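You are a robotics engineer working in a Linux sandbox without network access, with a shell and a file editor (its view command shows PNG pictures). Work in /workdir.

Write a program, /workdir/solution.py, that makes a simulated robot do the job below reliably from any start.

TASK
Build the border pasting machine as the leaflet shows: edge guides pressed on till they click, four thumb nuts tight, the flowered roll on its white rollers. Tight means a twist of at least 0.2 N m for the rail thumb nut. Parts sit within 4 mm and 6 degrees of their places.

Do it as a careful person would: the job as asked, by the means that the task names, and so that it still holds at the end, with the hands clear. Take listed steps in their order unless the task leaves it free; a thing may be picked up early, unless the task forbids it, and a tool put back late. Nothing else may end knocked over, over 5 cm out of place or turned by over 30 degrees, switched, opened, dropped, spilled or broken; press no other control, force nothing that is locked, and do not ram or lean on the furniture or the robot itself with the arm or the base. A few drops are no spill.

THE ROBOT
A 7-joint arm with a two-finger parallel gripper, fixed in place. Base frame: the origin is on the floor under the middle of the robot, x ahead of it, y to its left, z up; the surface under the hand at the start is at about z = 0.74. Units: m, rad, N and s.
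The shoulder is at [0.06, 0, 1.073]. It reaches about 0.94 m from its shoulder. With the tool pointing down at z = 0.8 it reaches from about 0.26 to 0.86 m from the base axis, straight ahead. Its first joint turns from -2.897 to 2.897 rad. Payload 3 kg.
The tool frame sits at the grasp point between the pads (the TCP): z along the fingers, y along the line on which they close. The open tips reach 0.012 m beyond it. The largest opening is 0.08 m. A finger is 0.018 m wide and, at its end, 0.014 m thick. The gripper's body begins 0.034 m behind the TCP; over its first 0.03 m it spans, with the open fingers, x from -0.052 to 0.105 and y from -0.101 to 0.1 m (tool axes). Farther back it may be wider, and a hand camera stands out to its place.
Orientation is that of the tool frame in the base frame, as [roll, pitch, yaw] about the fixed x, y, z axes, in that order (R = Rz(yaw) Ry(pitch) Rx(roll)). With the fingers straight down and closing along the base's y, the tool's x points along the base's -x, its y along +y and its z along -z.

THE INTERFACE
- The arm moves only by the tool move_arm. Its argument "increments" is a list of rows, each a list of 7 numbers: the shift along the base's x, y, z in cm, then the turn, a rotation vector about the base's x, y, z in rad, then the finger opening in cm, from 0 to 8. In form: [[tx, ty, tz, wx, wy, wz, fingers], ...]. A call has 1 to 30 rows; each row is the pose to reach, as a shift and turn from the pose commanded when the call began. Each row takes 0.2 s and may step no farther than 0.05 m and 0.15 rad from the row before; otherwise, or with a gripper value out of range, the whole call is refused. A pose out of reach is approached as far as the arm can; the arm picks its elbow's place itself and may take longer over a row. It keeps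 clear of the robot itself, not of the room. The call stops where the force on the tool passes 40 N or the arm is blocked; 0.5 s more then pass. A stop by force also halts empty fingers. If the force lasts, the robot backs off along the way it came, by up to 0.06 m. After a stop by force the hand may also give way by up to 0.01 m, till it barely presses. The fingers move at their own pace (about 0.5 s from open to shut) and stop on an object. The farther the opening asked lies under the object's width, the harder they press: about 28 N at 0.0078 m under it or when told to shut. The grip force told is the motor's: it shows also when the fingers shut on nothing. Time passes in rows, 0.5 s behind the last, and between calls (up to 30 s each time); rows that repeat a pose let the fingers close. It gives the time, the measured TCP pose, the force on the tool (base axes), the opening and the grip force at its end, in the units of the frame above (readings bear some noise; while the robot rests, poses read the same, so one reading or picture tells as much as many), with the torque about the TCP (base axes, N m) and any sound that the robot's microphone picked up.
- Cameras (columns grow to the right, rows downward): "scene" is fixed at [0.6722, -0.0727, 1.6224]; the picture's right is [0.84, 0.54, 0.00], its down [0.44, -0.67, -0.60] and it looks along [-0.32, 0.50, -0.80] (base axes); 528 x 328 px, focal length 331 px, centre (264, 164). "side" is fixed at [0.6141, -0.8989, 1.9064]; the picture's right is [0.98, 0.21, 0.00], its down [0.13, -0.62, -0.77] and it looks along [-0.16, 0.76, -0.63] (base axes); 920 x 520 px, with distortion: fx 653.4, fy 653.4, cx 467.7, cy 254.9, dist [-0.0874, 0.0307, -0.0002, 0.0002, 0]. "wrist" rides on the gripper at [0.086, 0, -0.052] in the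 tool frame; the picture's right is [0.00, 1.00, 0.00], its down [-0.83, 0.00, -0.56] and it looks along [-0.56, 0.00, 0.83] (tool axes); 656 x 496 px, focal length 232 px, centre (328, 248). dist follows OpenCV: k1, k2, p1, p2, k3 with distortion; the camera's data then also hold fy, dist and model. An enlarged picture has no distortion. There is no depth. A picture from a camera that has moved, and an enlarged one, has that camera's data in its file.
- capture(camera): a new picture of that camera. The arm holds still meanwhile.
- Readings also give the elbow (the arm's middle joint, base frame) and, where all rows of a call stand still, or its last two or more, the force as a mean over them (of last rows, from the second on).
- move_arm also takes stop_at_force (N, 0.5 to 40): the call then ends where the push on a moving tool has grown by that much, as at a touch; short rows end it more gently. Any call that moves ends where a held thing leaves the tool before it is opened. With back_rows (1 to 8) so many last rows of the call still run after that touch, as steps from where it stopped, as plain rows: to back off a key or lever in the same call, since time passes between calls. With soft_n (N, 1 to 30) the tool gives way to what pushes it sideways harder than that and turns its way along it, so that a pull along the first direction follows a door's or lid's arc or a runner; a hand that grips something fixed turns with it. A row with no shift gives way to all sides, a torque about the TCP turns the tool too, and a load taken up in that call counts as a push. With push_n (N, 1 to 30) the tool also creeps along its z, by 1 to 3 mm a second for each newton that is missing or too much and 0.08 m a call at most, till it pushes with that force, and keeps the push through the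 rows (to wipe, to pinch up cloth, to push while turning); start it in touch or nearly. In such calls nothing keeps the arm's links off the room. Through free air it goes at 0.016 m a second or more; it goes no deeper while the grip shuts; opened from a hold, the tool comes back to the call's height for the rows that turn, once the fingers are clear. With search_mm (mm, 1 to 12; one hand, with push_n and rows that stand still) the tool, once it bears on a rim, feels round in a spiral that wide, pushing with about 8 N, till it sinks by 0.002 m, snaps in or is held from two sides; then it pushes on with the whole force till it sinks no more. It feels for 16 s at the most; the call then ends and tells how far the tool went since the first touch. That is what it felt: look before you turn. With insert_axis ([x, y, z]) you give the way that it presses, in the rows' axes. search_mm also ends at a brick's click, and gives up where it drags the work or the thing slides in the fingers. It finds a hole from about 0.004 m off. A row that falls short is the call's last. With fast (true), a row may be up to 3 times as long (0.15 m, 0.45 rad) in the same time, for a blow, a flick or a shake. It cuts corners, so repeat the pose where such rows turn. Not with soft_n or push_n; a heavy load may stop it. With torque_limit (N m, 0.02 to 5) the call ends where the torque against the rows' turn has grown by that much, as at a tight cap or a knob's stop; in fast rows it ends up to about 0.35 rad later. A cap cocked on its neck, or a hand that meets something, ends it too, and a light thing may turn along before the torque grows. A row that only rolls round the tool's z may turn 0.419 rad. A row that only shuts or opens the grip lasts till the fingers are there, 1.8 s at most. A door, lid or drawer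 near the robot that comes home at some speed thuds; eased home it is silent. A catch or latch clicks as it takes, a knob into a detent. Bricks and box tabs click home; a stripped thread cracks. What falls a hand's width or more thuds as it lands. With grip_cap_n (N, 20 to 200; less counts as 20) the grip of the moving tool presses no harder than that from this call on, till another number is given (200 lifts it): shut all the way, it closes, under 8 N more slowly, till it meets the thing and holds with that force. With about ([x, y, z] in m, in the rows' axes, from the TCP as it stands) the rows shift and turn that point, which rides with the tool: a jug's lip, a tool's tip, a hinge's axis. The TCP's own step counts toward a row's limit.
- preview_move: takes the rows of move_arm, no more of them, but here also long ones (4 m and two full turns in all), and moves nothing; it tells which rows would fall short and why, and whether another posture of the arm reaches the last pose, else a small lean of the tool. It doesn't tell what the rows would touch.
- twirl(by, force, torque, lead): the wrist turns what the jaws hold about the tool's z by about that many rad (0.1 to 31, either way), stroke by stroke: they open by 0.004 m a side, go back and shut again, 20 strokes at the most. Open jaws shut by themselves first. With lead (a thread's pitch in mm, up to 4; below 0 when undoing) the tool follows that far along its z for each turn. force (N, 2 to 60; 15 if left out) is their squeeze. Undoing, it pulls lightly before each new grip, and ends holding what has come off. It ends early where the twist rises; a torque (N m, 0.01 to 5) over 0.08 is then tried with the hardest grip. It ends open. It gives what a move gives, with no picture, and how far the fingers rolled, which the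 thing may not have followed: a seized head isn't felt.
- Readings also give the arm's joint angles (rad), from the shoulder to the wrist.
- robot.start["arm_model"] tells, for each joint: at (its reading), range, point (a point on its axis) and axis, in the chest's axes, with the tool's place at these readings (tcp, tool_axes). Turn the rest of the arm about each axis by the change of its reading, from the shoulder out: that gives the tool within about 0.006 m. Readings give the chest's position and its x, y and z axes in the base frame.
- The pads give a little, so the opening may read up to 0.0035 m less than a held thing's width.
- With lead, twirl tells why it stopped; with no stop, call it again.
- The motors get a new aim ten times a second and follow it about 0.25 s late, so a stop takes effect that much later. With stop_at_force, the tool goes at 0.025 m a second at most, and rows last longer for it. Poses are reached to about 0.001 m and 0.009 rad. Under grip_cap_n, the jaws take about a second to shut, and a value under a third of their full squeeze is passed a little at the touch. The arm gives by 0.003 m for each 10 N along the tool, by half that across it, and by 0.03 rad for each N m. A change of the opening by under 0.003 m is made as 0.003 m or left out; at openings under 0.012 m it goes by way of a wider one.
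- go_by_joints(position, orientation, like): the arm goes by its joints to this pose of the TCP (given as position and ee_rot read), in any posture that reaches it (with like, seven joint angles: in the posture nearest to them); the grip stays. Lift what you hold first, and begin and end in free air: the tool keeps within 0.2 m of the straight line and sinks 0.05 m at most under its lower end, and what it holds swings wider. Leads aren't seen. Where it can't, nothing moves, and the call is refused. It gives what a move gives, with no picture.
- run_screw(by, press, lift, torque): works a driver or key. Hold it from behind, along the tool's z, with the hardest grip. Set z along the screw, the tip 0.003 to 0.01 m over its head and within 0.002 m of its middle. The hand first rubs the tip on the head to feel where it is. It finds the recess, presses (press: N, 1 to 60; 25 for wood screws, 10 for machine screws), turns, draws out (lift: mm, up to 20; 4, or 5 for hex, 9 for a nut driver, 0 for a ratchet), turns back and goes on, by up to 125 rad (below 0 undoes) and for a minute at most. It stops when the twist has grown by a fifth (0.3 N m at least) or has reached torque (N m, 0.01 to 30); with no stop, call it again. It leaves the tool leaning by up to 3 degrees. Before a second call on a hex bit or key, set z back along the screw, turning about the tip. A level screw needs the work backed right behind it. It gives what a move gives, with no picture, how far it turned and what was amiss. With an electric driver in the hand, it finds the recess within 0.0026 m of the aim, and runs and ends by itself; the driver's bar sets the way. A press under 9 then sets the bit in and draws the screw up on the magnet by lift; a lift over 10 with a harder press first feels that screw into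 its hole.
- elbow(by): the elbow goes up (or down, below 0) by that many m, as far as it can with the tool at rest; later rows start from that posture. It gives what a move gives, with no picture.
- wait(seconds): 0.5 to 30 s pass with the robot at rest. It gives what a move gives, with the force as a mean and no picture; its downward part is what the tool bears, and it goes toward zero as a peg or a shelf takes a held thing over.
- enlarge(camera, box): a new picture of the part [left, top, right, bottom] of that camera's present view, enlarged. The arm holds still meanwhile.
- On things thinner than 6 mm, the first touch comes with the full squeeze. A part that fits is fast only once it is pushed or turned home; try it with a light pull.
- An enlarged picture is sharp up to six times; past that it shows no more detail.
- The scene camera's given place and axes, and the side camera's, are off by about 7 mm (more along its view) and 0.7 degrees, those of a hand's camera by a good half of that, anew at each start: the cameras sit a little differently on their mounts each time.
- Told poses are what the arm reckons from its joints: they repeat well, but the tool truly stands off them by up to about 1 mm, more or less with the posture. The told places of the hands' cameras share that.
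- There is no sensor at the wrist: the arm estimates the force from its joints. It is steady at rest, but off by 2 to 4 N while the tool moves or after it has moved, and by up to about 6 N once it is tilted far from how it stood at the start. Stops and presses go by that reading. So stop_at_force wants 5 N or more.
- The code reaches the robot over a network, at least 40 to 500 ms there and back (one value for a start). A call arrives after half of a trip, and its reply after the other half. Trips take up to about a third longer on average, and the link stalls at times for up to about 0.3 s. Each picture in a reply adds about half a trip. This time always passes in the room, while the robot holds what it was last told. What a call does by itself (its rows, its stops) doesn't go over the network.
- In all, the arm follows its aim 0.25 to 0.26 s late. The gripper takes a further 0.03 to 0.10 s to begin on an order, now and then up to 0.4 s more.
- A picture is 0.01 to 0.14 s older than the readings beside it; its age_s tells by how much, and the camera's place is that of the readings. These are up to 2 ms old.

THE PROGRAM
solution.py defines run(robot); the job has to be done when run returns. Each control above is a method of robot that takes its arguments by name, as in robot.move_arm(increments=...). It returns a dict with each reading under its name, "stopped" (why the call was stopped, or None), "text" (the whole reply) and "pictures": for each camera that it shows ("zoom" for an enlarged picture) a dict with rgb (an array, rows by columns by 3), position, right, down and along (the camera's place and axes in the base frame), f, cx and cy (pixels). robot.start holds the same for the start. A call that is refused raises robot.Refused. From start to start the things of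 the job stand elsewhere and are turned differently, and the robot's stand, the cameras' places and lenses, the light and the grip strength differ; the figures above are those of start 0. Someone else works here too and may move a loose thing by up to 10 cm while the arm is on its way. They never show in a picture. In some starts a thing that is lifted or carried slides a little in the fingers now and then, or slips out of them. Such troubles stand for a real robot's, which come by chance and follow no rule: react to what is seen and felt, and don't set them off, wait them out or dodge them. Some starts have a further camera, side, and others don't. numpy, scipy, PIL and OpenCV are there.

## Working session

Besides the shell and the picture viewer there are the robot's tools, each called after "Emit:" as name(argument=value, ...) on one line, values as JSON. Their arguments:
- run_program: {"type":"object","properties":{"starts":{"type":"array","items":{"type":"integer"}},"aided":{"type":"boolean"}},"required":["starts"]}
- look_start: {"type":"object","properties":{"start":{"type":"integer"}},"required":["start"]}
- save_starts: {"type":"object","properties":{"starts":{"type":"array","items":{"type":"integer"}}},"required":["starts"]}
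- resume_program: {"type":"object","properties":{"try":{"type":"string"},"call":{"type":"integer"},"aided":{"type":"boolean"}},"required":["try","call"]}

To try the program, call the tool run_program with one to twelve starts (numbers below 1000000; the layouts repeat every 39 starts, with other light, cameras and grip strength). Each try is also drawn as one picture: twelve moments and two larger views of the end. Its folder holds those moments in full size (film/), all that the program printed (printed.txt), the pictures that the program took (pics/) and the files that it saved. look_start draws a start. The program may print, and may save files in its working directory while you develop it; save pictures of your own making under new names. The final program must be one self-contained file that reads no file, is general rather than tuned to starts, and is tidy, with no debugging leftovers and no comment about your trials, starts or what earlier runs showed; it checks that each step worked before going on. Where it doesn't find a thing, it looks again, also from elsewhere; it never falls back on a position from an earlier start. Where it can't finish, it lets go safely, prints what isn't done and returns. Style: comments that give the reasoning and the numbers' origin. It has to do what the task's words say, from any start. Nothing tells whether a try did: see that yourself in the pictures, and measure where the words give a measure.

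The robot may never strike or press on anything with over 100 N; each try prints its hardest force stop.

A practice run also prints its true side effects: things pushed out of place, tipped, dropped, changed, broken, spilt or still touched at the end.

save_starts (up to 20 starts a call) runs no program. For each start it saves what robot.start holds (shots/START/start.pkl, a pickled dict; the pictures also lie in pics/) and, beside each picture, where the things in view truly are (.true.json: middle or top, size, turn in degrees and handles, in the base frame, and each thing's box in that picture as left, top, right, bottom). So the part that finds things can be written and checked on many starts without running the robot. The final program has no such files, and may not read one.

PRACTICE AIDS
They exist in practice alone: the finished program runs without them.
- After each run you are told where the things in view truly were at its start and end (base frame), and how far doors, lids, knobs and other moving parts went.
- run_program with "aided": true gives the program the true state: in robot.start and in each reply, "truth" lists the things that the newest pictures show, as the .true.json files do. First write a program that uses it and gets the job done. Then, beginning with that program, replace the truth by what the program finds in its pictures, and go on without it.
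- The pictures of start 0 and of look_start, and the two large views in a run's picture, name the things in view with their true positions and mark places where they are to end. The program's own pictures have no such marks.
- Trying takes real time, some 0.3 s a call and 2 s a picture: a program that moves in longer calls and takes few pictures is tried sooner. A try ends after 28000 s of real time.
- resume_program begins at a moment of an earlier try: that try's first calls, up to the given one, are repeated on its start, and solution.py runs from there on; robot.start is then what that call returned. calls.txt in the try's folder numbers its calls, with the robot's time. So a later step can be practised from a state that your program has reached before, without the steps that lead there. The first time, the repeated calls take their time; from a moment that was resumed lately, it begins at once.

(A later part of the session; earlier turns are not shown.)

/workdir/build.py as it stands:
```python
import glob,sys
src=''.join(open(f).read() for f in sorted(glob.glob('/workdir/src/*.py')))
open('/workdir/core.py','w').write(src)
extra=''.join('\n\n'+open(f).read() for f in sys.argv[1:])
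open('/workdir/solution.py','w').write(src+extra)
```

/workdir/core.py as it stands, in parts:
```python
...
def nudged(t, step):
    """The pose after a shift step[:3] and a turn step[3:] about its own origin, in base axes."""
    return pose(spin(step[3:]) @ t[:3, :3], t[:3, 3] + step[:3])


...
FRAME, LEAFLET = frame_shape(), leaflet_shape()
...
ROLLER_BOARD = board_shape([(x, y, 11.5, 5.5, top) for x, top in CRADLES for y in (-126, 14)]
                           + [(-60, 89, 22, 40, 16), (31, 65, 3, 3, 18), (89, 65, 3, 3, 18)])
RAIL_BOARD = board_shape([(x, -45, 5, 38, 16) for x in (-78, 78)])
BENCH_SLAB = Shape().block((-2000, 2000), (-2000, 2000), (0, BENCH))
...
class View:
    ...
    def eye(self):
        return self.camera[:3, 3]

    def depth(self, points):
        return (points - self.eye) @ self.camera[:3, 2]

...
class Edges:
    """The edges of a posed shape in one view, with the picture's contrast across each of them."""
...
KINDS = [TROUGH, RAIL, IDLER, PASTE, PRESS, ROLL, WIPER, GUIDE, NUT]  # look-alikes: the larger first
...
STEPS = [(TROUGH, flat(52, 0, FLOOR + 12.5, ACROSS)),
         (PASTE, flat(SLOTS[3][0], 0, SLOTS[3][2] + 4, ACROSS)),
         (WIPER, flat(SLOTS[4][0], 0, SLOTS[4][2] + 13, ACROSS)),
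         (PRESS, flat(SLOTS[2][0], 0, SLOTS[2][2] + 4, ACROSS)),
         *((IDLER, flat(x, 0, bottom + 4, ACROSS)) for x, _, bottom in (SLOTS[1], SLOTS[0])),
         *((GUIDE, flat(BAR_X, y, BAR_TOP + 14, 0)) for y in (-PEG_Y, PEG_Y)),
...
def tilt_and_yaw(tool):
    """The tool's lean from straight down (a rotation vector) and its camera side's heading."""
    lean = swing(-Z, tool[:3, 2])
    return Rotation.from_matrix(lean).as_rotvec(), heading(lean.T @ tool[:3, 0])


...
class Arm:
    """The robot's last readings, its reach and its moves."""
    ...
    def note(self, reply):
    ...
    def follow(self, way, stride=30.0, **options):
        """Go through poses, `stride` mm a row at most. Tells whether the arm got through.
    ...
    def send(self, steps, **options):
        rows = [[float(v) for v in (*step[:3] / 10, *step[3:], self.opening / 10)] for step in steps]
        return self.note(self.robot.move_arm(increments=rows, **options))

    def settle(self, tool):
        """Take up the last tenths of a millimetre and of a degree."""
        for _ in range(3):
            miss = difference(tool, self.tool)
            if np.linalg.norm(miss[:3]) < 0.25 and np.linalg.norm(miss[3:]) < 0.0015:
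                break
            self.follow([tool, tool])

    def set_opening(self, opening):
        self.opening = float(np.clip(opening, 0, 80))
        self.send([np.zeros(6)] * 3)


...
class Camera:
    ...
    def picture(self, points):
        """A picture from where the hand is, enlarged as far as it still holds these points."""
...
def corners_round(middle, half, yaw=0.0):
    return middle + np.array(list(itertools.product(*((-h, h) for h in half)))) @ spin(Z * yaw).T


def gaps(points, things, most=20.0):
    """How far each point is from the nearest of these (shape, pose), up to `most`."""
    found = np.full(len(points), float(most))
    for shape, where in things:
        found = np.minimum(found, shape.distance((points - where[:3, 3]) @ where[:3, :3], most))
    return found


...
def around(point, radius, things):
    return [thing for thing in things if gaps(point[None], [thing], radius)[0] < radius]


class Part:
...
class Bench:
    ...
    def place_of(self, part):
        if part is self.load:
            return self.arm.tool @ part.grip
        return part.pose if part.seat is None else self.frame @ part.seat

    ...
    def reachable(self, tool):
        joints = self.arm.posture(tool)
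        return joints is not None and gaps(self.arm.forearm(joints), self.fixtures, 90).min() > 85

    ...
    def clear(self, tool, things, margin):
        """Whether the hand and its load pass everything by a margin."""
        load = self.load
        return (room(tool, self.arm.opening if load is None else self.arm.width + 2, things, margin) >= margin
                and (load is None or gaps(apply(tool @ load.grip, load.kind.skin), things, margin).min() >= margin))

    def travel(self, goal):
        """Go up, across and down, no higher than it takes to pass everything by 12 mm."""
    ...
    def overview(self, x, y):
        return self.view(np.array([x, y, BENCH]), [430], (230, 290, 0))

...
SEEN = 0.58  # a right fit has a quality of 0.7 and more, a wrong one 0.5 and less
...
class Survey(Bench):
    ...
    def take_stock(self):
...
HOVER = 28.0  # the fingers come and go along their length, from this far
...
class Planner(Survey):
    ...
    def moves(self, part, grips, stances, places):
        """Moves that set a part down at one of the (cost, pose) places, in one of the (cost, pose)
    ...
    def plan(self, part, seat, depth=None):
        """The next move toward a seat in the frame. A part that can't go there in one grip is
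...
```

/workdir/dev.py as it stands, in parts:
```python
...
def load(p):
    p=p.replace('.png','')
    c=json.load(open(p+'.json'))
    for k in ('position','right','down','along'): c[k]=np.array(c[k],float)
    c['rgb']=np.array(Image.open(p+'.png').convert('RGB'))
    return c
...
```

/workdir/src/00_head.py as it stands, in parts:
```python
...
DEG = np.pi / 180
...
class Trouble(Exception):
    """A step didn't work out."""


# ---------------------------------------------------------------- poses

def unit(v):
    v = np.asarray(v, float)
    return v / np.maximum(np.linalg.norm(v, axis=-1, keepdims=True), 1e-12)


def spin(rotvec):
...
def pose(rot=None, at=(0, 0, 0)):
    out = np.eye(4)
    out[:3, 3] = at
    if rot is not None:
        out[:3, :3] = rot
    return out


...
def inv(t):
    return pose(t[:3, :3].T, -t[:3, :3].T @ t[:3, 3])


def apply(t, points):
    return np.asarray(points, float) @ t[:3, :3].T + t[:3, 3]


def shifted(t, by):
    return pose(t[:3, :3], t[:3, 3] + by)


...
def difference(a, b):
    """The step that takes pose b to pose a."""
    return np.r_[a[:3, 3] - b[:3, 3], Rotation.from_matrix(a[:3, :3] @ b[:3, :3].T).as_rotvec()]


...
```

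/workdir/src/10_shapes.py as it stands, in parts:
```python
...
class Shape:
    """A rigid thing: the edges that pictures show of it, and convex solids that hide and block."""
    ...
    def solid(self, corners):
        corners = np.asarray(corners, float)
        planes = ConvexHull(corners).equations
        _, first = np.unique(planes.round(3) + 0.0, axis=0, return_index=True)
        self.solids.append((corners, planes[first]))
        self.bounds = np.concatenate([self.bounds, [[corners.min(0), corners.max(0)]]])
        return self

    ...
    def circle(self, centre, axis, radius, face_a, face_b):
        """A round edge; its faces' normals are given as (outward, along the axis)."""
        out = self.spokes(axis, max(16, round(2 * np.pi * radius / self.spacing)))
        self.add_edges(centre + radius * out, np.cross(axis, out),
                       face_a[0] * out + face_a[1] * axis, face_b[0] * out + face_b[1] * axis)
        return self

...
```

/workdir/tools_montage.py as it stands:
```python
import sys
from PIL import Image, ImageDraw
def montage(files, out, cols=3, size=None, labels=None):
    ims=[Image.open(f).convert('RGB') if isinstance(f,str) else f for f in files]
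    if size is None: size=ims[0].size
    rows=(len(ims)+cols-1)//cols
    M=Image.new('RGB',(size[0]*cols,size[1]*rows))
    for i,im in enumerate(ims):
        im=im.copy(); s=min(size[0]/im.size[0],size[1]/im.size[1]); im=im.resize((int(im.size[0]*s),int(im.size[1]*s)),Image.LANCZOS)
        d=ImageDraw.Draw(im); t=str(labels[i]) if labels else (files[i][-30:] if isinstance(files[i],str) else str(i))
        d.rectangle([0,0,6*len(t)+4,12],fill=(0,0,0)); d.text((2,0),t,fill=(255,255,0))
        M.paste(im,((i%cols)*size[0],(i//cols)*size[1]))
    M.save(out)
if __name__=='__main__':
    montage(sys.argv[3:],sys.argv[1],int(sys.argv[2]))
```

```bash
cd /workdir && cat > src/60_handle.py <<'E'


# ---------------------------------------------------------------- taking and setting down

TOUCH = 7.0  # N; the force reading itself wanders by up to 4 N while the arm moves


class Hands(Planner):
    """Carries out moves. What it is about to touch, it first measures with the hand turned as it
    will be at the touch: the arm's own errors are then the same in both, and cancel."""

    def picture_of(self, shape, where, margin):
        corners = np.vstack([corners for corners, _ in shape.solids])
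        return self.camera.picture(apply(where, corners_round((corners.min(0) + corners.max(0)) / 2,
                                                              np.ptp(corners, axis=0) / 2 + margin)))

    def come_over(self, above, take_picture):
        """Go to a pose by way of one that has the camera over the fingers' aim; gives a picture
        from each. Their rays meet at about 35 degrees, which tells the depth."""
        views = []
        for aside, back in [(65, 35), (65, 70), (60, 110), (30, 60)]:
            over = above @ pose(None, (-aside, 0, -back))
            if self.clear(over, self.things(), 13) and self.reachable(over):
                self.travel(over)
                views.append(take_picture())
                break
        self.travel(above)
        self.arm.settle(above)
        return [*views, take_picture()]

    def feel_to(self, tool, gently, touch=TOUCH):
        """Go straight to a pose, the last `gently` mm in rows of a millimetre so that a touch stops
        the arm softly. Gives how far it stopped short."""
        arm = self.arm
        way = tool[:3, 3] - arm.tool[:3, 3]
        rest = min(gently, np.linalg.norm(way))
        arm.follow([shifted(tool, -unit(way) * k) for k in np.linspace(rest, 0, int(rest) + 2)] + [tool],
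                   stride=4.5, stop_at_force=touch)
        return (tool[:3, 3] - arm.tool[:3, 3]) @ unit(way)

    def fetch(self, part, move):
        arm, kind = self.arm, part.kind
        on_part = inv(part.pose) @ move.pick.tool
        arm.opening = move.pick.opening
        views = self.come_over(move.pick.tool @ pose(None, -HOVER * Z), lambda: self.picture_of(kind.shape, part.pose, 9))
        others = around(part.pose[:3, 3], 200, self.things(part)[1:])
        where, quality = fit(kind.shape, kind.colour, part.pose, views, 5, shift=3, turn=0.03, others=others, slack=0.15)
        if quality < SEEN or np.linalg.norm(where[:3, 3] - part.pose[:3, 3]) > 5:
            raise Mislaid(part, 'is not where it was')
        part.pose, tool = where, where @ on_part
        arm.follow([tool @ pose(None, (2 - HOVER) * Z)] * 2)
        short = self.feel_to(tool, 4)
        if arm.stopped:
            if short > 2.5:
                raise Mislaid(part, 'could not be reached by the fingers')
            arm.follow([shifted(arm.tool, 0.6 * Z)] * 2)  # so that the tips don't drag as they close
        part.grip = inv(arm.tool) @ tool @ inv(move.grip.tool)
        arm.set_opening(move.grip.width - 9)  # the full squeeze comes at 7.8 under the width
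        self.load = part
        if not -4.5 < arm.width - move.grip.width < 1.5:  # the pads give by up to 3.5
            raise Mislaid(part, 'did not come between the fingers')
        self.lift()
        self.check_grip()

    def lift(self):
        """Raise the load straight up till it is clear of everything."""
        things = self.things()
        rises = (shifted(self.arm.tool, rise * Z) for rise in range(15, 120, 5))
        above = next((tool for tool in rises if self.clear(tool, things, 6)), None)
        if above is None or not self.arm.follow([above, above], stride=8):
            raise Mislaid(self.load, 'could not be lifted')

    def check_grip(self):
        """Measure how the load sits in the hand."""
        part, tool = self.load, self.arm.tool
        kind = part.kind
        view = self.picture_of(kind.shape, tool @ part.grip, 7)
        where, quality = fit(kind.shape, kind.colour, tool @ part.grip, [view], 4, shift=(1, 0.5, 1),
                             turn=(0.02, 0.04, 0.02), axes=tool[:3, :3], slack=0.01)
        if quality < SEEN:
            raise Mislaid(part, 'has slipped')
        part.grip = inv(tool) @ where

    def frame_picture(self, points):
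        view = self.camera.picture(points)
        if self.load:
            view.screens.append((self.load.kind.shape, self.place_of(self.load)))
        return view

    def check_frame(self, views):
        others = [(part.kind.shape, self.place_of(part)) for part in self.parts if part.seat is not None]
        where, quality = fit(FRAME, 'green', self.frame, views, 6, shift=3, turn=(0.002, 0.002, 0.02),
                             others=others, slack=0.15)
        if quality < 0.45:
            raise Trouble('the frame is not where it was')
        self.frame = where

    def put(self, part, move):
        """Bring the load down to its place; the fingers stay shut."""
        arm, kind = self.arm, part.kind
        things, frame = self.things(), self.frame
        in_frame = move.halt is None or len(move.halt.places) > 0
        goal = move.place @ move.stance
        rise = next(rise for rise in range(8, 120, 2) if gaps(apply(goal, kind.skin) + rise * Z, things, 6).min() >= 6)
        above = shifted(goal @ inv(part.grip), rise * Z)
        if in_frame:
            box = apply(frame, corners_round((0, 0, 55), (135, 85, 45)))
            self.check_frame(self.come_over(above, lambda: self.frame_picture(box)))
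            goal = self.frame @ inv(frame) @ goal
        else:
            self.travel(above)
        self.check_grip()
        tool = goal @ inv(part.grip)
        arm.settle(shifted(tool, rise * Z))
        self.feel_to(shifted(tool, max(0, rise - 12) * Z), 7)  # through the mouth of its place
        if not arm.stopped and rise > 12:
            self.feel_to(tool, 3)
        return arm.tool[2, 3] - tool[2, 3]

    def let_go(self, opening):
        part = self.load
        part.pose, self.load = self.place_of(part), None
        self.arm.set_opening(opening)

    def back_off(self):
        self.arm.follow([self.arm.tool @ pose(None, -HOVER * Z)] * 2, stride=8)
E
python - <<'E'
p='/workdir/src/00_head.py'; s=open(p).read()
s=s.replace('''    """A step didn't work out."""
''','''    """A step didn't work out."""


class Mislaid(Trouble):
    """A part isn't where it was thought to be."""

    def __init__(self, part, what):
        super().__init__(f'the {part.kind.name} {what}')
        self.part = part
''')
open(p,'w').write(s)
E
cat > x_log.py <<'E'
# ---- development only
import pickle, time, sys
LOG = {'n': 0, 'truth': {}, 'quiet': False}
def r1(v, n=1): return np.round(np.asarray(v, float), n).tolist()
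class Spy:
    def __init__(self, robot): self.robot, self.start = robot, robot.start
    def __getattr__(self, name):
        def call(**k):
            r = getattr(self.robot, name)(**k); LOG['n'] += 1
            for t in r.get('truth', ()): LOG['truth'][(t['name'], tuple(np.round(t['centre'], 2)))] = t
            if name == 'enlarge':
                LOG['pic'] = LOG['n']
            elif 'position' in r:
                opts = {a: b for a, b in k.items() if a != 'increments'}
                if opts or r['stopped'] or 'sound' in r['text'].lower():
                    print(f"   #{LOG['n']} {name} rows={len(k.get('increments', ()))} {opts} t={r['time']:.0f} z={r['position'][2]*1000:.1f} F={r1(r['contact_force'])} w={r['gripper_width']*1000:.1f} q3={r['joint angles'][2]:.2f} stopped={r['stopped']}", [l for l in r['text'].split('\n') if 'sound' in l.lower()] or '')
            return r
        return call
_fit = fit
def fit(shape, colour, where, views, *a, **k):
    w, q = _fit(shape, colour, where, views, *a, **k)
    caller = sys._getframe(1).f_code.co_name
    if caller not in ('<genexpr>', '<listcomp>', 'samples', 'take_stock', 'stand_frame'):
        ax = k.get('axes', np.eye(3)); d = difference(w, where)
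        print(f"   fit {caller} {colour} pic{LOG.get('pic')} n={len(views)} q={q:.2f} d={r1(d[:3] @ ax)} r={r1(d[3:] @ ax / DEG)}")
        if LOG.get('draw') and caller != 'recognise':
            for i, v in enumerate(views):
                im = np.clip(v.rgb, 0, 255).astype(np.uint8).copy(); e = Edges(v, shape, colour, w, 1.0, k.get('others', ()))
                for p in (e.pixels if e.count else ()): cv2.circle(im, (int((p[0]-.5)*16), int((p[1]-.5)*16)), 14, (255, 0, 255), -1, cv2.LINE_AA, 4)
                cv2.imwrite(f"fit_{LOG.get('pic'):04d}_{i}_{caller}.jpg", im[..., ::-1])
    return w, q
def desc(h):
    t, y = tilt_and_yaw(h.tool); l = h.tool[:3, :3].T @ t
    return '[%.1f x%d y%d o%d]' % (h.cost, round(l[0] / DEG), round(l[1] / DEG), h.opening)
def dump(b, name):
    shapes = {id(s): n for n, s in dict(BENCH_SLAB=BENCH_SLAB, LEAFLET=LEAFLET, ROLLER_BOARD=ROLLER_BOARD, RAIL_BOARD=RAIL_BOARD).items()}
    pickle.dump(dict(n=LOG['n'], frame=b.frame, top=b.top, mount=b.camera.mount, seat=b.camera.seat, balance=b.camera.balance, opening=b.arm.opening,
                     fixtures=[(shapes.get(id(s)) or s.solids[0][0], w) for s, w in b.fixtures],
                     parts=[(KINDS.index(p.kind), p.pose, p.seat) for p in b.parts]), open(name, 'wb'))
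def restore(b, st):
    b.frame, b.top = st['frame'], st['top']; b.camera.mount, b.camera.seat, b.camera.balance = st['mount'], st['seat'], st['balance']
    b.fixtures = [(globals()[s] if isinstance(s, str) else Shape().solid(s), w) for s, w in st['fixtures']]; b.parts = []; b.arm.opening = st['opening']
    for k, w, seat in st['parts']:
        b.parts.append(Part(KINDS[k], w)); b.parts[-1].seat = seat
E
cat > x_try.py <<'E'
def run(robot):
    LOG['draw'] = True
    b = Hands(Spy(robot)); b.take_stock(); dump(b, 'w_stock.pkl')
    print('stock', LOG['n'], [p.kind.name[:5] for p in b.parts], len(b.fixtures))
    for i, (kind, seat) in enumerate(STEPS[:6]):
        part = [p for p in b.parts if p.kind is kind and p.seat is None][0]
        m = b.plan(part, seat)
        print(kind.name, 'g%.1f' % m.grip.cost, desc(m.pick), desc(m.put), 'lift', m.stance[2, 3], 'call', LOG['n'])
        b.fetch(part, m); print('   width', b.arm.width)
        print('   short', b.put(part, m))
        b.let_go(m.put.opening); b.back_off()
        v = b.picture_of(kind.shape, part.pose, 9)
        w, q = fit(kind.shape, kind.colour, b.frame @ seat, [v], 4, shift=2, turn=0.03, others=b.things(part)[1:], axes=b.frame[:3, :3])
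        part.seat = seat; dump(b, f'w_{i}.pkl')
    b.overview(*b.frame[:2, 3])
E
python build.py x_log.py x_try.py
```

```text
(no output)
```

Emit:
run_program(starts=[0])

```text
start 0: the program crashed; ended at 391 s after 190 calls; force stops 0; side effects: none; picture: runs/010_start0/film.png
truly, at the start (base frame, m): pasting machine frame middle [0.293, 0.471, 0.789], turned -155.0 degrees; ribbed paste roller middle [0.001, 0.736, 0.776], turned -48.0 degrees; press roller middle [0.039, 0.692, 0.764], turned -48.0 degrees; idler roller middle [0.071, 0.657, 0.762], turned -48.0 degrees; idler roller middle [0.102, 0.622, 0.762], turned -48.0 degrees; wiper bar middle [0.134, 0.586, 0.764], turned -48.0 degrees; flowered border roll middle [0.134, 0.804, 0.773], turned -48.0 degrees; paste trough middle [0.628, 0.282, 0.76], turned 103.0 degrees; keeper rail middle [0.462, 0.23, 0.76], turned -42.0 degrees; keeper rail middle [0.491, 0.262, 0.76], turned -42.0 degrees; edge guide middle [0.25, 0.658, 0.755], turned 175.0 degrees; edge guide middle [0.143, 0.546, 0.751], turned 0.0 degrees; rail thumb nut middle [0.551, 0.42, 0.755], turned 40.0 degrees; rail thumb nut middle [0.407, 0.213, 0.755], turned -42.0 degrees; rail thumb nut middle [0.449, 0.156, 0.755], turned 101.0 degrees; rail thumb nut middle [0.509, 0.107, 0.755], turned 117.0 degrees
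truly, at the end (base frame, m): pasting machine frame middle [0.293, 0.471, 0.789], turned -155.0 degrees; ribbed paste roller middle [0.247, 0.451, 0.786], turned -155.0 degrees; press roller middle [0.041, 0.691, 0.764], turned -48.0 degrees; idler roller middle [0.073, 0.655, 0.762], turned -48.0 degrees; idler roller middle [0.104, 0.62, 0.762], turned -48.0 degrees; wiper bar middle [0.224, 0.438, 0.798], turned 25.0 degrees; flowered border roll middle [0.135, 0.802, 0.773], turned -48.0 degrees; paste trough middle [0.248, 0.451, 0.768], turned -154.0 degrees; keeper rail middle [0.462, 0.23, 0.76], turned -42.0 degrees; keeper rail middle [0.491, 0.262, 0.76], turned -42.0 degrees; edge guide middle [0.251, 0.657, 0.756], turned 84.0 degrees; edge guide middle [0.15, 0.518, 0.748], turned 108.0 degrees; rail thumb nut middle [0.551, 0.42, 0.755], turned 40.0 degrees; rail thumb nut middle [0.407, 0.213, 0.755], turned -42.0 degrees; rail thumb nut middle [0.449, 0.156, 0.755], turned 101.0 degrees; rail thumb nut middle [0.509, 0.107, 0.755], turned 117.0 degrees
1.4, -2.3, -1.7] r=[-1.6, -1.3, 1.0]
paste roller g0.0 [0.3 x0 y0 o55] [0.0 x0 y0 o51] lift 0.0 call 127
   fit fetch red pic134 n=2 q=0.93 d=[2.8, -0.0, -0.1] r=[-0.3, 0.3, 0.1]
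   #136 move_arm rows=11 {'stop_at_force': 7.0} t=313 z=776.3 F=[-1.9, 0.5, 1.8] w=55.9 q3=0.13 stopped=None 
   fit check_grip red pic139 n=1 q=0.82 d=[0.2, 2.7, 0.4] r=[-0.0, -0.2, -0.1]
   width 43.0
   fit check_frame green pic146 n=2 q=0.82 d=[-0.4, 0.6, -0.3] r=[0.1, 0.0, 0.0]
   fit check_grip red pic147 n=1 q=0.84 d=[-0.9, -2.6, 0.0] r=[0.0, -0.1, -0.0]
   #151 move_arm rows=11 {'stop_at_force': 7.0} t=333 z=815.8 F=[-0.4, -1.7, 1.0] w=43.0 q3=-0.24 stopped=None 
   #152 move_arm rows=12 {'stop_at_force': 7.0} t=336 z=787.2 F=[0.0, -0.3, 2.0] w=43.0 q3=-0.22 stopped=stopped in row 10: the force on the tool changed by as much as was asked; the commanded pose now lies on the row's line, as far along as the tool got 
   short 3.87785142989037
   fit run red pic155 n=1 q=0.88 d=[-0.1, -0.4, 3.4] r=[0.1, -0.0, -0.0]
wiper g1.0 [1.2 x9 y0 o15] [0.0 x0 y0 o13] lift 6.0 call 155
   fit fetch yellow pic162 n=2 q=0.94 d=[0.6, -0.4, -0.8] r=[-0.5, -0.9, 0.3]
   #164 move_arm rows=11 {'stop_at_force': 7.0} t=354 z=779.9 F=[0.9, -0.1, 5.1] w=16.1 q3=-0.45 stopped=None 
   fit check_grip yellow pic167 n=1 q=0.84 d=[0.3, 0.8, -0.4] r=[-0.5, 0.2, 0.5]
   width 3.1
   fit check_frame green pic174 n=2 q=0.84 d=[0.1, -0.1, 0.0] r=[-0.0, 0.0, -0.0]
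   fit check_grip yellow pic175 n=1 q=0.77 d=[2.1, -0.2, -1.7] r=[0.1, 0.1, 0.0]
   #179 move_arm rows=11 {'stop_at_force': 7.0} t=373 z=838.9 F=[-0.4, -0.2, 2.6] w=3.1 q3=-0.37 stopped=None 
   #180 move_arm rows=9 {'stop_at_force': 7.0} t=376 z=818.1 F=[1.2, -1.3, 2.5] w=3.1 q3=-0.34 stopped=None 
   short -0.24622067275970494
   fit run yellow pic183 n=1 q=0.91 d=[-0.5, 1.7, -0.6] r=[0.1, -0.1, -0.0]
press roller g0.0 [0.2 x0 y0 o32] [0.2 x-20 y0 o28] lift 6.0 call 183
   fit fetch black pic190 n=2 q=0.93 d=[4.9, -1.3, 0.1] r=[-0.8, 1.0, 0.3]
Traceback (most recent call last):
  File "solution.py", line 1696, in run
    b.fetch(part, m); print('   width', b.arm.width)
    ~~~~~~~^^^^^^^^^
  File "solution.py", line 1562, in fetch
    raise Mislaid(part, 'is not where it was')
<run_path>.Mislaid: the press roller is not where it was
```

```bash
cd /workdir && head -40 runs/010_start0/printed.txt | cut -c1-220; ls runs/010_start0 | tr '\n' ' '; python -c "
from tools_montage import montage
import glob
montage(sorted(glob.glob('runs/010_start0/fit_*.jpg'))[:20],'v/a.png',5,(400,302))"
```

```text
   fit recognise brass pic34 n=2 q=0.76 d=[-0.2, 0.0, 0.4] r=[0.4, 0.1, 35.0]
   fit recognise brass pic38 n=2 q=0.79 d=[-0.1, -0.0, 0.1] r=[0.3, 0.5, 34.5]
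   fit recognise white pic42 n=2 q=0.78 d=[0.0, 0.0, -0.0] r=[-0.0, 0.0, 0.0]
   fit recognise white pic46 n=2 q=0.81 d=[-1.3, -1.5, 1.2] r=[-11.6, 11.2, 0.2]
   fit recognise brass pic50 n=2 q=0.78 d=[-0.0, 0.1, -0.1] r=[0.4, 0.3, 24.5]
   fit recognise brass pic54 n=2 q=0.79 d=[0.0, 0.1, -0.1] r=[0.4, 0.3, 30.7]
   fit recognise white pic58 n=2 q=0.70 d=[-0.0, -0.3, 0.6] r=[0.8, 0.3, 0.4]
   fit recognise blue pic62 n=2 q=0.94 d=[-0.0, -0.0, 0.0] r=[-21.2, 2.0, -0.4]
   fit recognise blue pic66 n=2 q=0.93 d=[0.0, -0.0, 0.0] r=[0.0, -0.0, 0.0]
   fit recognise yellow pic70 n=2 q=0.93 d=[-0.0, -0.0, -0.0] r=[-0.0, -0.0, -0.0]
   fit recognise white pic74 n=2 q=0.47 d=[0.0, 0.0, -0.1] r=[-9.2, -8.1, 0.8]
   fit recognise white pic78 n=2 q=0.91 d=[-0.0, 0.0, -0.1] r=[-3.0, -2.6, -0.0]
   fit recognise white pic82 n=2 q=0.93 d=[-0.0, 0.0, -0.0] r=[-6.6, -5.7, -0.0]
   fit recognise black pic86 n=2 q=0.90 d=[-0.0, 0.0, -0.1] r=[-1.4, -1.2, -0.0]
   fit recognise red pic90 n=2 q=0.89 d=[-0.0, -0.0, -0.0] r=[0.4, 0.4, 0.0]
   fit recognise white pic95 n=2 q=0.28 d=[-1.5, -0.9, 2.7] r=[0.4, -0.1, -0.0]
   fit recognise white pic99 n=2 q=0.15 d=[-1.0, -0.3, 1.0] r=[-0.3, 7.6, 0.9]
stock 99 ['troug', 'rail', 'rail', 'white', 'white', 'paste', 'press', 'wiper', 'edge ', 'edge ', 'thumb', 'thumb', 'thumb', 'thumb'] 5
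trough g0.7 [0.2 x0 y0 o15] [0.0 x0 y0 o13] lift 0.0 call 99
   fit fetch white pic106 n=2 q=0.59 d=[-1.2, 3.7, -0.0] r=[-2.0, 0.7, -0.4]
   #108 move_arm rows=11 {'stop_at_force': 7.0} t=269 z=775.1 F=[1.5, -3.4, 2.5] w=15.4 q3=-0.50 stopped=None 
   fit check_grip white pic111 n=1 q=0.72 d=[0.2, 1.2, 1.3] r=[0.1, -0.4, 0.9]
   width 2.4
   fit check_frame green pic118 n=2 q=0.79 d=[-0.6, -2.3, 0.9] r=[0.4, -0.2, 0.1]
   fit check_grip white pic119 n=1 q=0.75 d=[2.3, 0.5, 1.0] r=[1.7, 0.4, 0.9]
   #123 move_arm rows=11 {'stop_at_force': 7.0} t=290 z=837.0 F=[1.6, -0.4, 2.3] w=2.4 q3=-0.27 stopped=None 
   #124 move_arm rows=18 {'stop_at_force': 7.0} t=294 z=778.6 F=[-0.5, -2.7, 4.9] w=2.9 q3=-0.16 stopped=None 
   short 1.388965271955385
   fit run white pic127 n=1 q=0.55 d=[1.4, -2.3, -1.7] r=[-1.6, -1.3, 1.0]
paste roller g0.0 [0.3 x0 y0 o55] [0.0 x0 y0 o51] lift 0.0 call 127
   fit fetch red pic134 n=2 q=0.93 d=[2.8, -0.0, -0.1] r=[-0.3, 0.3, 0.1]
   #136 move_arm rows=11 {'stop_at_force': 7.0} t=313 z=776.3 F=[-1.9, 0.5, 1.8] w=55.9 q3=0.13 stopped=None 
   fit check_grip red pic139 n=1 q=0.82 d=[0.2, 2.7, 0.4] r=[-0.0, -0.2, -0.1]
   width 43.0
   fit check_frame green pic146 n=2 q=0.82 d=[-0.4, 0.6, -0.3] r=[0.1, 0.0, 0.0]
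   fit check_grip red pic147 n=1 q=0.84 d=[-0.9, -2.6, 0.0] r=[0.0, -0.1, -0.0]
   #151 move_arm rows=11 {'stop_at_force': 7.0} t=333 z=815.8 F=[-0.4, -1.7, 1.0] w=43.0 q3=-0.24 stopped=None 
   #152 move_arm rows=12 {'stop_at_force': 7.0} t=336 z=787.2 F=[0.0, -0.3, 2.0] w=43.0 q3=-0.22 stopped=stopped in row 10: the force on the tool changed by as much as was asked; the commanded pose now lies on the row's 
   short 3.87785142989037
   fit run red pic155 n=1 q=0.88 d=[-0.1, -0.4, 3.4] r=[0.1, -0.0, -0.0]
calls.txt film film.png fit_0106_0_fetch.jpg fit_0106_1_fetch.jpg fit_0111_0_check_grip.jpg fit_0118_0_check_frame.jpg fit_0118_1_check_frame.jpg fit_0119_0_check_grip.jpg fit_0127_0_run.jpg fit_0134_0_fetch.jpg fit_0134_1_fetch.jpg fit_0139_0_check_grip.jpg fit_0146_0_check_frame.jpg fit_0146_1_check_frame.jpg fit_0147_0_check_grip.jpg fit_0155_0_run.jpg fit_0162_0_fetch.jpg fit_0162_1_fetch.jpg fit_0167_0_check_grip.jpg fit_0174_0_check_frame.jpg fit_0174_1_check_frame.jpg fit_0175_0_check_grip.jpg fit_0183_0_run.jpg fit_0190_0_fetch.jpg fit_0190_1_fetch.jpg pics printed.txt solution.py w_0.pkl w_1.pkl w_2.pkl w_stock.pkl 
```

View /workdir/v/a.png

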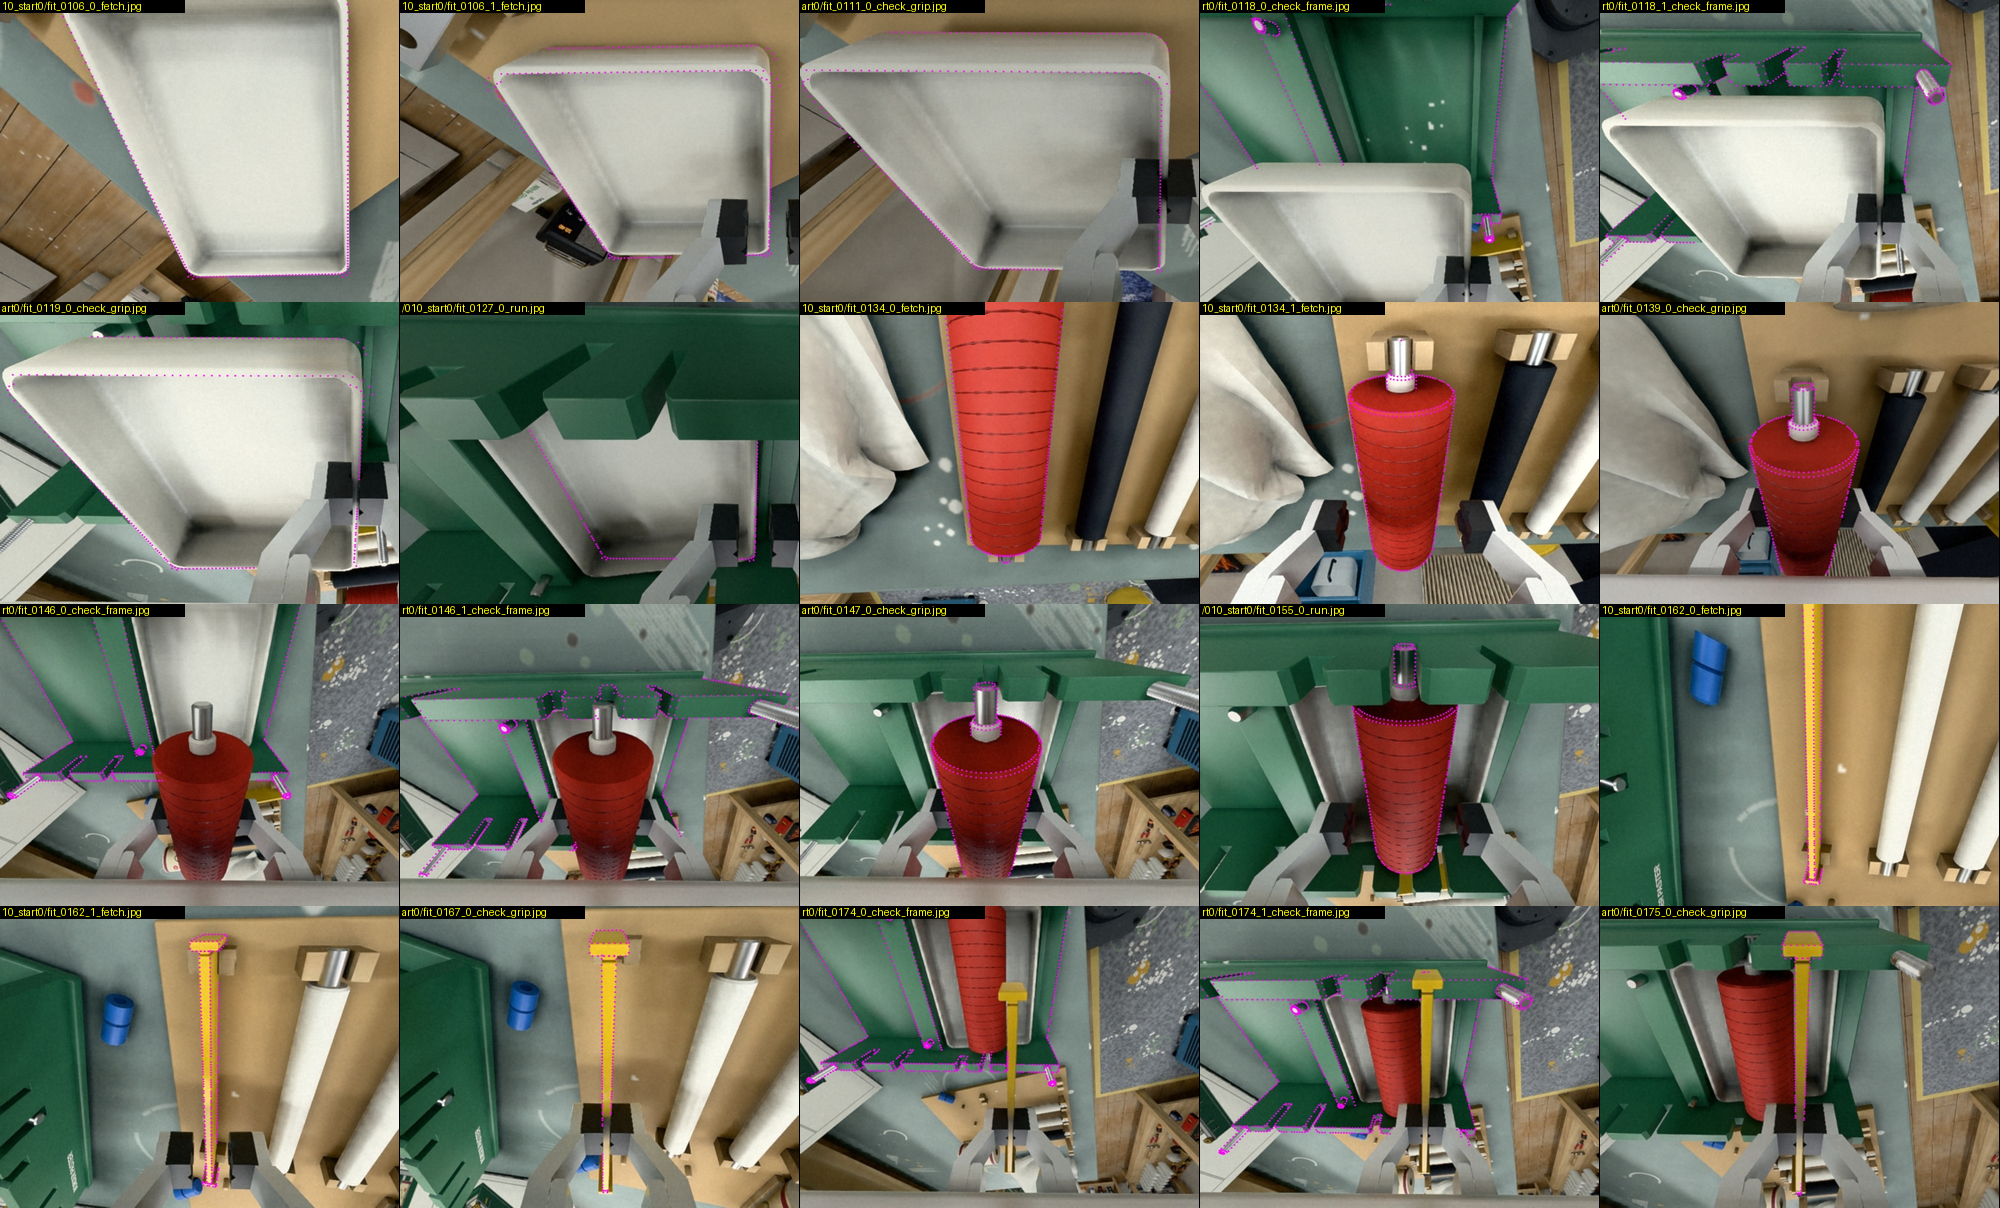

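```bash
cd /workdir && sed -n 128,153p runs/010_start0/calls.txt | cut -c1-250; ls runs/010_start0/pics | sed -n 95,110p | tr '\n' ' '; cat runs/010_start0/pics/139_zoom.json | cut -c1-700
```

```text
128 303.9 s move_arm
129 303.9 s enlarge
130 306.2 s move_arm
131 307.2 s move_arm
132 308.2 s move_arm
133 309.2 s move_arm
134 309.3 s enlarge
135 310.4 s move_arm
136 313.1 s move_arm
137 314.5 s move_arm
138 315.9 s move_arm
139 316.1 s enlarge
140 321.6 s move_arm
141 321.7 s enlarge
142 324.2 s move_arm
143 325.2 s move_arm
144 326.2 s move_arm
145 327.1 s move_arm
146 327.2 s enlarge
147 327.5 s enlarge
148 328.6 s move_arm
149 329.6 s move_arm
150 330.6 s move_arm
151 333.4 s move_arm
152 336.0 s move_arm
153 337.4 s move_arm
113_zoom.json 113_zoom.png 116_zoom.json 116_zoom.png 119_zoom.json 119_zoom.png 121_zoom.json 121_zoom.png 123_zoom.json 123_zoom.png 125_zoom.json 125_zoom.png 131_zoom.json 131_zoom.png 136_zoom.json 136_zoom.png {"position": [0.2179, 0.4018, 0.9336], "right": [-0.9057, -0.4238, 0.0018], "down": [-0.3503, 0.751, 0.5597], "along": [-0.2386, 0.5063, -0.8287], "f": 305.4, "cx": 431.5, "cy": 326.3, "age_s": 0.11}
```

```bash
cd /workdir && cat > x_try.py <<'E'
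def run(robot):
    arm = Arm(robot); cmd = [arm.tool.copy()]
    def go(steps, tag, **o):
        r = arm.send([np.array(s, float) for s in steps], **o)
        cmd[0] = nudged(cmd[0], np.array(steps[-1], float)); e = difference(arm.tool, cmd[0])
        print(tag, 'err', r1(e[:3], 2), r1(e[3:] * 1000), 'F', r1(arm.force), 't%.1f' % r['time'])
        return r
    def wait(s):
        r = arm.note(robot.wait(seconds=s)); e = difference(arm.tool, cmd[0]); print('  wait', r1(e[:3], 2), r1(e[3:] * 1000), 'F', r1(arm.force))
    r = go([[k * 5, k * 6, -k * 8, 0, 0, -k * .05] for k in range(1, 16)], 'far'); print(r['text']); wait(.5); wait(2)
    for d in ([2, 0, 0], [0.5, 0, 0], [-0.5, 0, 0], [-2, 0, 0], [0, 1, 0], [0, -1, 0], [0, 0, -1], [0, 0, 1]):
        go([d + [0, 0, 0]] * 2, str(d)); wait(1)
    for d in ([0, 0, .004], [0, 0, -.004], [.004, 0, 0], [-.004, 0, 0], [0, .01, 0]):
        go([[0, 0, 0] + d] * 2, str(d)); wait(1)
    go([[0, 0, -k * 3, 0, 0, 0] for k in range(1, 11)], 'down', stop_at_force=7); wait(1)
    go([[0, 0, k * 3, 0, 0, 0] for k in range(1, 11)], 'up'); wait(1)
    go([[-k * 20, 0, 0, 0, 0, k * .1] for k in range(1, 11)], 'side'); wait(.5); wait(1)
    go([[0] * 6] * 3, 'still'); go([[0] * 6] * 3, 'still')
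E
python build.py x_log.py x_try.py
```

```text
(no output)
```

Emit:
run_program(starts=[0])

```text
start 0: the program ran to its end; ended at 57 s after 38 calls; force stops 0; side effects: none; picture: runs/011_start0/film.png
truly, at the start (base frame, m): pasting machine frame middle [0.293, 0.471, 0.789], turned -155.0 degrees; ribbed paste roller middle [0.001, 0.736, 0.776], turned -48.0 degrees; press roller middle [0.039, 0.692, 0.764], turned -48.0 degrees; idler roller middle [0.071, 0.657, 0.762], turned -48.0 degrees; idler roller middle [0.102, 0.622, 0.762], turned -48.0 degrees; wiper bar middle [0.134, 0.586, 0.764], turned -48.0 degrees; flowered border roll middle [0.134, 0.804, 0.773], turned -48.0 degrees; paste trough middle [0.628, 0.282, 0.76], turned 103.0 degrees; keeper rail middle [0.462, 0.23, 0.76], turned -42.0 degrees; keeper rail middle [0.491, 0.262, 0.76], turned -42.0 degrees; edge guide middle [0.25, 0.658, 0.755], turned 175.0 degrees; edge guide middle [0.143, 0.546, 0.751], turned 0.0 degrees; rail thumb nut middle [0.551, 0.42, 0.755], turned 40.0 degrees; rail thumb nut middle [0.407, 0.213, 0.755], turned -42.0 degrees; rail thumb nut middle [0.449, 0.156, 0.755], turned 101.0 degrees; rail thumb nut middle [0.509, 0.107, 0.755], turned 117.0 degrees
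truly, at the end (base frame, m): pasting machine frame middle [0.293, 0.471, 0.789], turned -155.0 degrees; ribbed paste roller middle [0.001, 0.736, 0.776], turned -48.0 degrees; press roller middle [0.039, 0.692, 0.764], turned -48.0 degrees; idler roller middle [0.071, 0.657, 0.762], turned -48.0 degrees; idler roller middle [0.102, 0.622, 0.762], turned -48.0 degrees; wiper bar middle [0.134, 0.586, 0.764], turned -48.0 degrees; flowered border roll middle [0.134, 0.804, 0.773], turned -48.0 degrees; paste trough middle [0.628, 0.282, 0.76], turned 103.0 degrees; keeper rail middle [0.462, 0.23, 0.76], turned -42.0 degrees; keeper rail middle [0.491, 0.262, 0.76], turned -42.0 degrees; edge guide middle [0.25, 0.658, 0.755], turned 175.0 degrees; edge guide middle [0.143, 0.546, 0.751], turned 0.0 degrees; rail thumb nut middle [0.551, 0.42, 0.755], turned 40.0 degrees; rail thumb nut middle [0.407, 0.213, 0.755], turned -42.0 degrees; rail thumb nut middle [0.449, 0.156, 0.755], turned 101.0 degrees; rail thumb nut middle [0.509, 0.107, 0.755], turned 117.0 degrees
, [0.0, 0.0, 1.0]]
  wait [0.1, -0.6, 0.7] [2.9, 2.8, -0.2] F [-0.4, -0.9, 2.7]
  wait [0.1, -0.5, 0.6] [2.9, 2.8, -0.2] F [-0.4, -0.9, 2.7]
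[2, 0, 0] err [0.4, -0.2, 0.6] [2.9, 2.8, -0.2] F [-1.1, -0.2, 2.3] t8.2
  wait [0.4, -0.2, 0.6] [2.9, 2.8, -0.2] F [-1.1, -0.3, 2.3]
[0.5, 0, 0] err [-0.1, -0.2, 0.7] [2.9, 2.8, -0.2] F [-1.0, -0.3, 2.2] t10.8
  wait [-0.1, -0.2, 0.7] [2.9, 2.8, -0.2] F [-1.1, -0.3, 2.4]
[-0.5, 0, 0] err [0.4, -0.2, 0.7] [2.9, 2.8, -0.2] F [-1.1, -0.3, 2.3] t13.4
  wait [0.4, -0.2, 0.6] [2.9, 2.8, -0.2] F [-1.0, -0.2, 2.3]
[-2, 0, 0] err [0.1, -0.4, 0.8] [2.9, 2.8, -0.2] F [-0.2, -0.2, 3.0] t15.9
  wait [0.2, -0.4, 0.8] [2.9, 2.8, -0.2] F [-0.2, -0.3, 3.0]
[0, 1, 0] err [-0.4, -0.5, 0.5] [2.9, 2.8, -0.2] F [0.6, -0.8, 2.7] t18.5
  wait [-0.4, -0.5, 0.5] [2.9, 2.8, -0.2] F [0.7, -0.9, 2.8]
[0, -1, 0] err [0.3, -0.4, 0.6] [2.9, 2.8, -0.2] F [0.5, -1.0, 3.4] t21.1
  wait [0.3, -0.4, 0.6] [2.9, 2.8, -0.2] F [0.5, -1.1, 3.4]
[0, 0, -1] err [0.1, -0.4, 0.5] [2.9, 2.8, -0.2] F [0.5, -2.0, 3.8] t23.7
  wait [0.1, -0.4, 0.6] [2.9, 2.8, -0.2] F [0.5, -2.1, 3.8]
[0, 0, 1] err [0.3, -0.3, 0.6] [2.9, 2.8, -0.2] F [1.2, -1.6, 3.3] t26.5
  wait [0.3, -0.4, 0.5] [2.9, 2.8, -0.2] F [1.3, -1.6, 3.4]
[0, 0, 0.004] err [0.3, -0.4, 0.5] [2.9, 2.8, -4.2] F [1.2, -1.6, 3.3] t29.1
  wait [0.3, -0.4, 0.5] [2.9, 2.8, -4.2] F [1.3, -1.6, 3.4]
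[0, 0, -0.004] err [0.3, -0.4, 0.5] [2.9, 2.8, -0.2] F [1.2, -1.6, 3.4] t31.6
  wait [0.3, -0.4, 0.5] [2.9, 2.8, -0.2] F [1.3, -1.6, 3.3]
[0.004, 0, 0] err [0.3, -0.4, 0.5] [-1.1, 2.8, -0.2] F [1.3, -1.7, 3.3] t34.2
  wait [0.3, -0.4, 0.5] [-1.1, 2.8, -0.2] F [1.3, -1.7, 3.3]
[-0.004, 0, 0] err [0.3, -0.4, 0.5] [2.9, 2.8, -0.2] F [1.3, -1.6, 3.3] t36.8
  wait [0.3, -0.4, 0.5] [2.9, 2.8, -0.2] F [1.2, -1.7, 3.3]
[0, 0.01, 0] err [0.3, -0.3, 0.4] [-3.2, -0.2, -0.1] F [0.2, -1.8, 3.1] t39.4
  wait [0.3, -0.3, 0.5] [-3.2, -0.2, -0.1] F [0.1, -1.9, 3.1]
down err [0.3, 0.2, -0.1] [-1.8, 1.3, -2.1] F [0.1, -0.3, 5.0] t43.5
  wait [0.2, 0.2, 0.0] [-3.2, -0.2, -1.1] F [0.1, -0.1, 5.0]
up err [-0.3, 0.1, 0.1] [-3.2, -0.2, -1.1] F [1.5, 0.1, 2.3] t47.8
  wait [-0.3, 0.1, -0.2] [-3.2, -0.2, -1.1] F [1.5, 0.1, 2.3]
side err [0.2, 0.1, 0.3] [-3.5, -3.3, 1.1] F [1.8, 0.3, 2.3] t52.0
  wait [0.1, 0.1, 0.2] [-3.7, -2.3, -1.9] F [1.7, 0.1, 2.3]
  wait [0.1, 0.1, 0.2] [-3.7, -2.3, -1.9] F [1.7, 0.2, 2.3]
still err [0.1, 0.1, 0.3] [-3.7, -2.3, -1.9] F [1.8, 0.1, 2.3] t55.9
still err [0.1, 0.1, 0.3] [-3.7, -2.3, -1.9] F [1.8, 0.1, 2.1] t57.1
```

```bash
cd /workdir && head -32 runs/011_start0/printed.txt | cut -c1-900
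```

```text
far err [0.3, -0.4, 0.7] [0.6, 3.6, -2.2] F [-0.3, -0.7, 2.3] t3.6
time: 3.6
position: [0.1976, 0.576, 0.9549]
ee_rot: [-3.14, -0.003, 2.391]
contact_force: [-0.3, -0.7, 2.3]
moment: [-0.06, 0.07, 0.01]
gripper_width: 0.0799
finger_force: 0.1
joint angles: [1.403, 0.267, -0.07, 2.033, 0.031, 0.841, 2.065]
elbow: [0.0929, 0.1599, 1.356]
joints allow a turn about the tool's z of: [0.0, -6.283]
chest position: [0.0001, 0.0001, 1.0731]
chest axes: [[1.0, 0.0, 0.0], [0.0, 1.0, 0.0], [0.0, 0.0, 1.0]]
  wait [0.1, -0.6, 0.7] [2.9, 2.8, -0.2] F [-0.4, -0.9, 2.7]
  wait [0.1, -0.5, 0.6] [2.9, 2.8, -0.2] F [-0.4, -0.9, 2.7]
[2, 0, 0] err [0.4, -0.2, 0.6] [2.9, 2.8, -0.2] F [-1.1, -0.2, 2.3] t8.2
  wait [0.4, -0.2, 0.6] [2.9, 2.8, -0.2] F [-1.1, -0.3, 2.3]
[0.5, 0, 0] err [-0.1, -0.2, 0.7] [2.9, 2.8, -0.2] F [-1.0, -0.3, 2.2] t10.8
  wait [-0.1, -0.2, 0.7] [2.9, 2.8, -0.2] F [-1.1, -0.3, 2.4]
[-0.5, 0, 0] err [0.4, -0.2, 0.7] [2.9, 2.8, -0.2] F [-1.1, -0.3, 2.3] t13.4
  wait [0.4, -0.2, 0.6] [2.9, 2.8, -0.2] F [-1.0, -0.2, 2.3]
[-2, 0, 0] err [0.1, -0.4, 0.8] [2.9, 2.8, -0.2] F [-0.2, -0.2, 3.0] t15.9
  wait [0.2, -0.4, 0.8] [2.9, 2.8, -0.2] F [-0.2, -0.3, 3.0]
[0, 1, 0] err [-0.4, -0.5, 0.5] [2.9, 2.8, -0.2] F [0.6, -0.8, 2.7] t18.5
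  wait [-0.4, -0.5, 0.5] [2.9, 2.8, -0.2] F [0.7, -0.9, 2.8]
[0, -1, 0] err [0.3, -0.4, 0.6] [2.9, 2.8, -0.2] F [0.5, -1.0, 3.4] t21.1
  wait [0.3, -0.4, 0.6] [2.9, 2.8, -0.2] F [0.5, -1.1, 3.4]
[0, 0, -1] err [0.1, -0.4, 0.5] [2.9, 2.8, -0.2] F [0.5, -2.0, 3.8] t23.7
  wait [0.1, -0.4, 0.6] [2.9, 2.8, -0.2] F [0.5, -2.1, 3.8]
[0, 0, 1] err [0.3, -0.3, 0.6] [2.9, 2.8, -0.2] F [1.2, -1.6, 3.3] t26.5
  wait [0.3, -0.4, 0.5] [2.9, 2.8, -0.2] F [1.3, -1.6, 3.4]
[0, 0, 0.004] err [0.3, -0.4, 0.5] [2.9, 2.8, -4.2] F [1.2, -1.6, 3.3] t29.1
```

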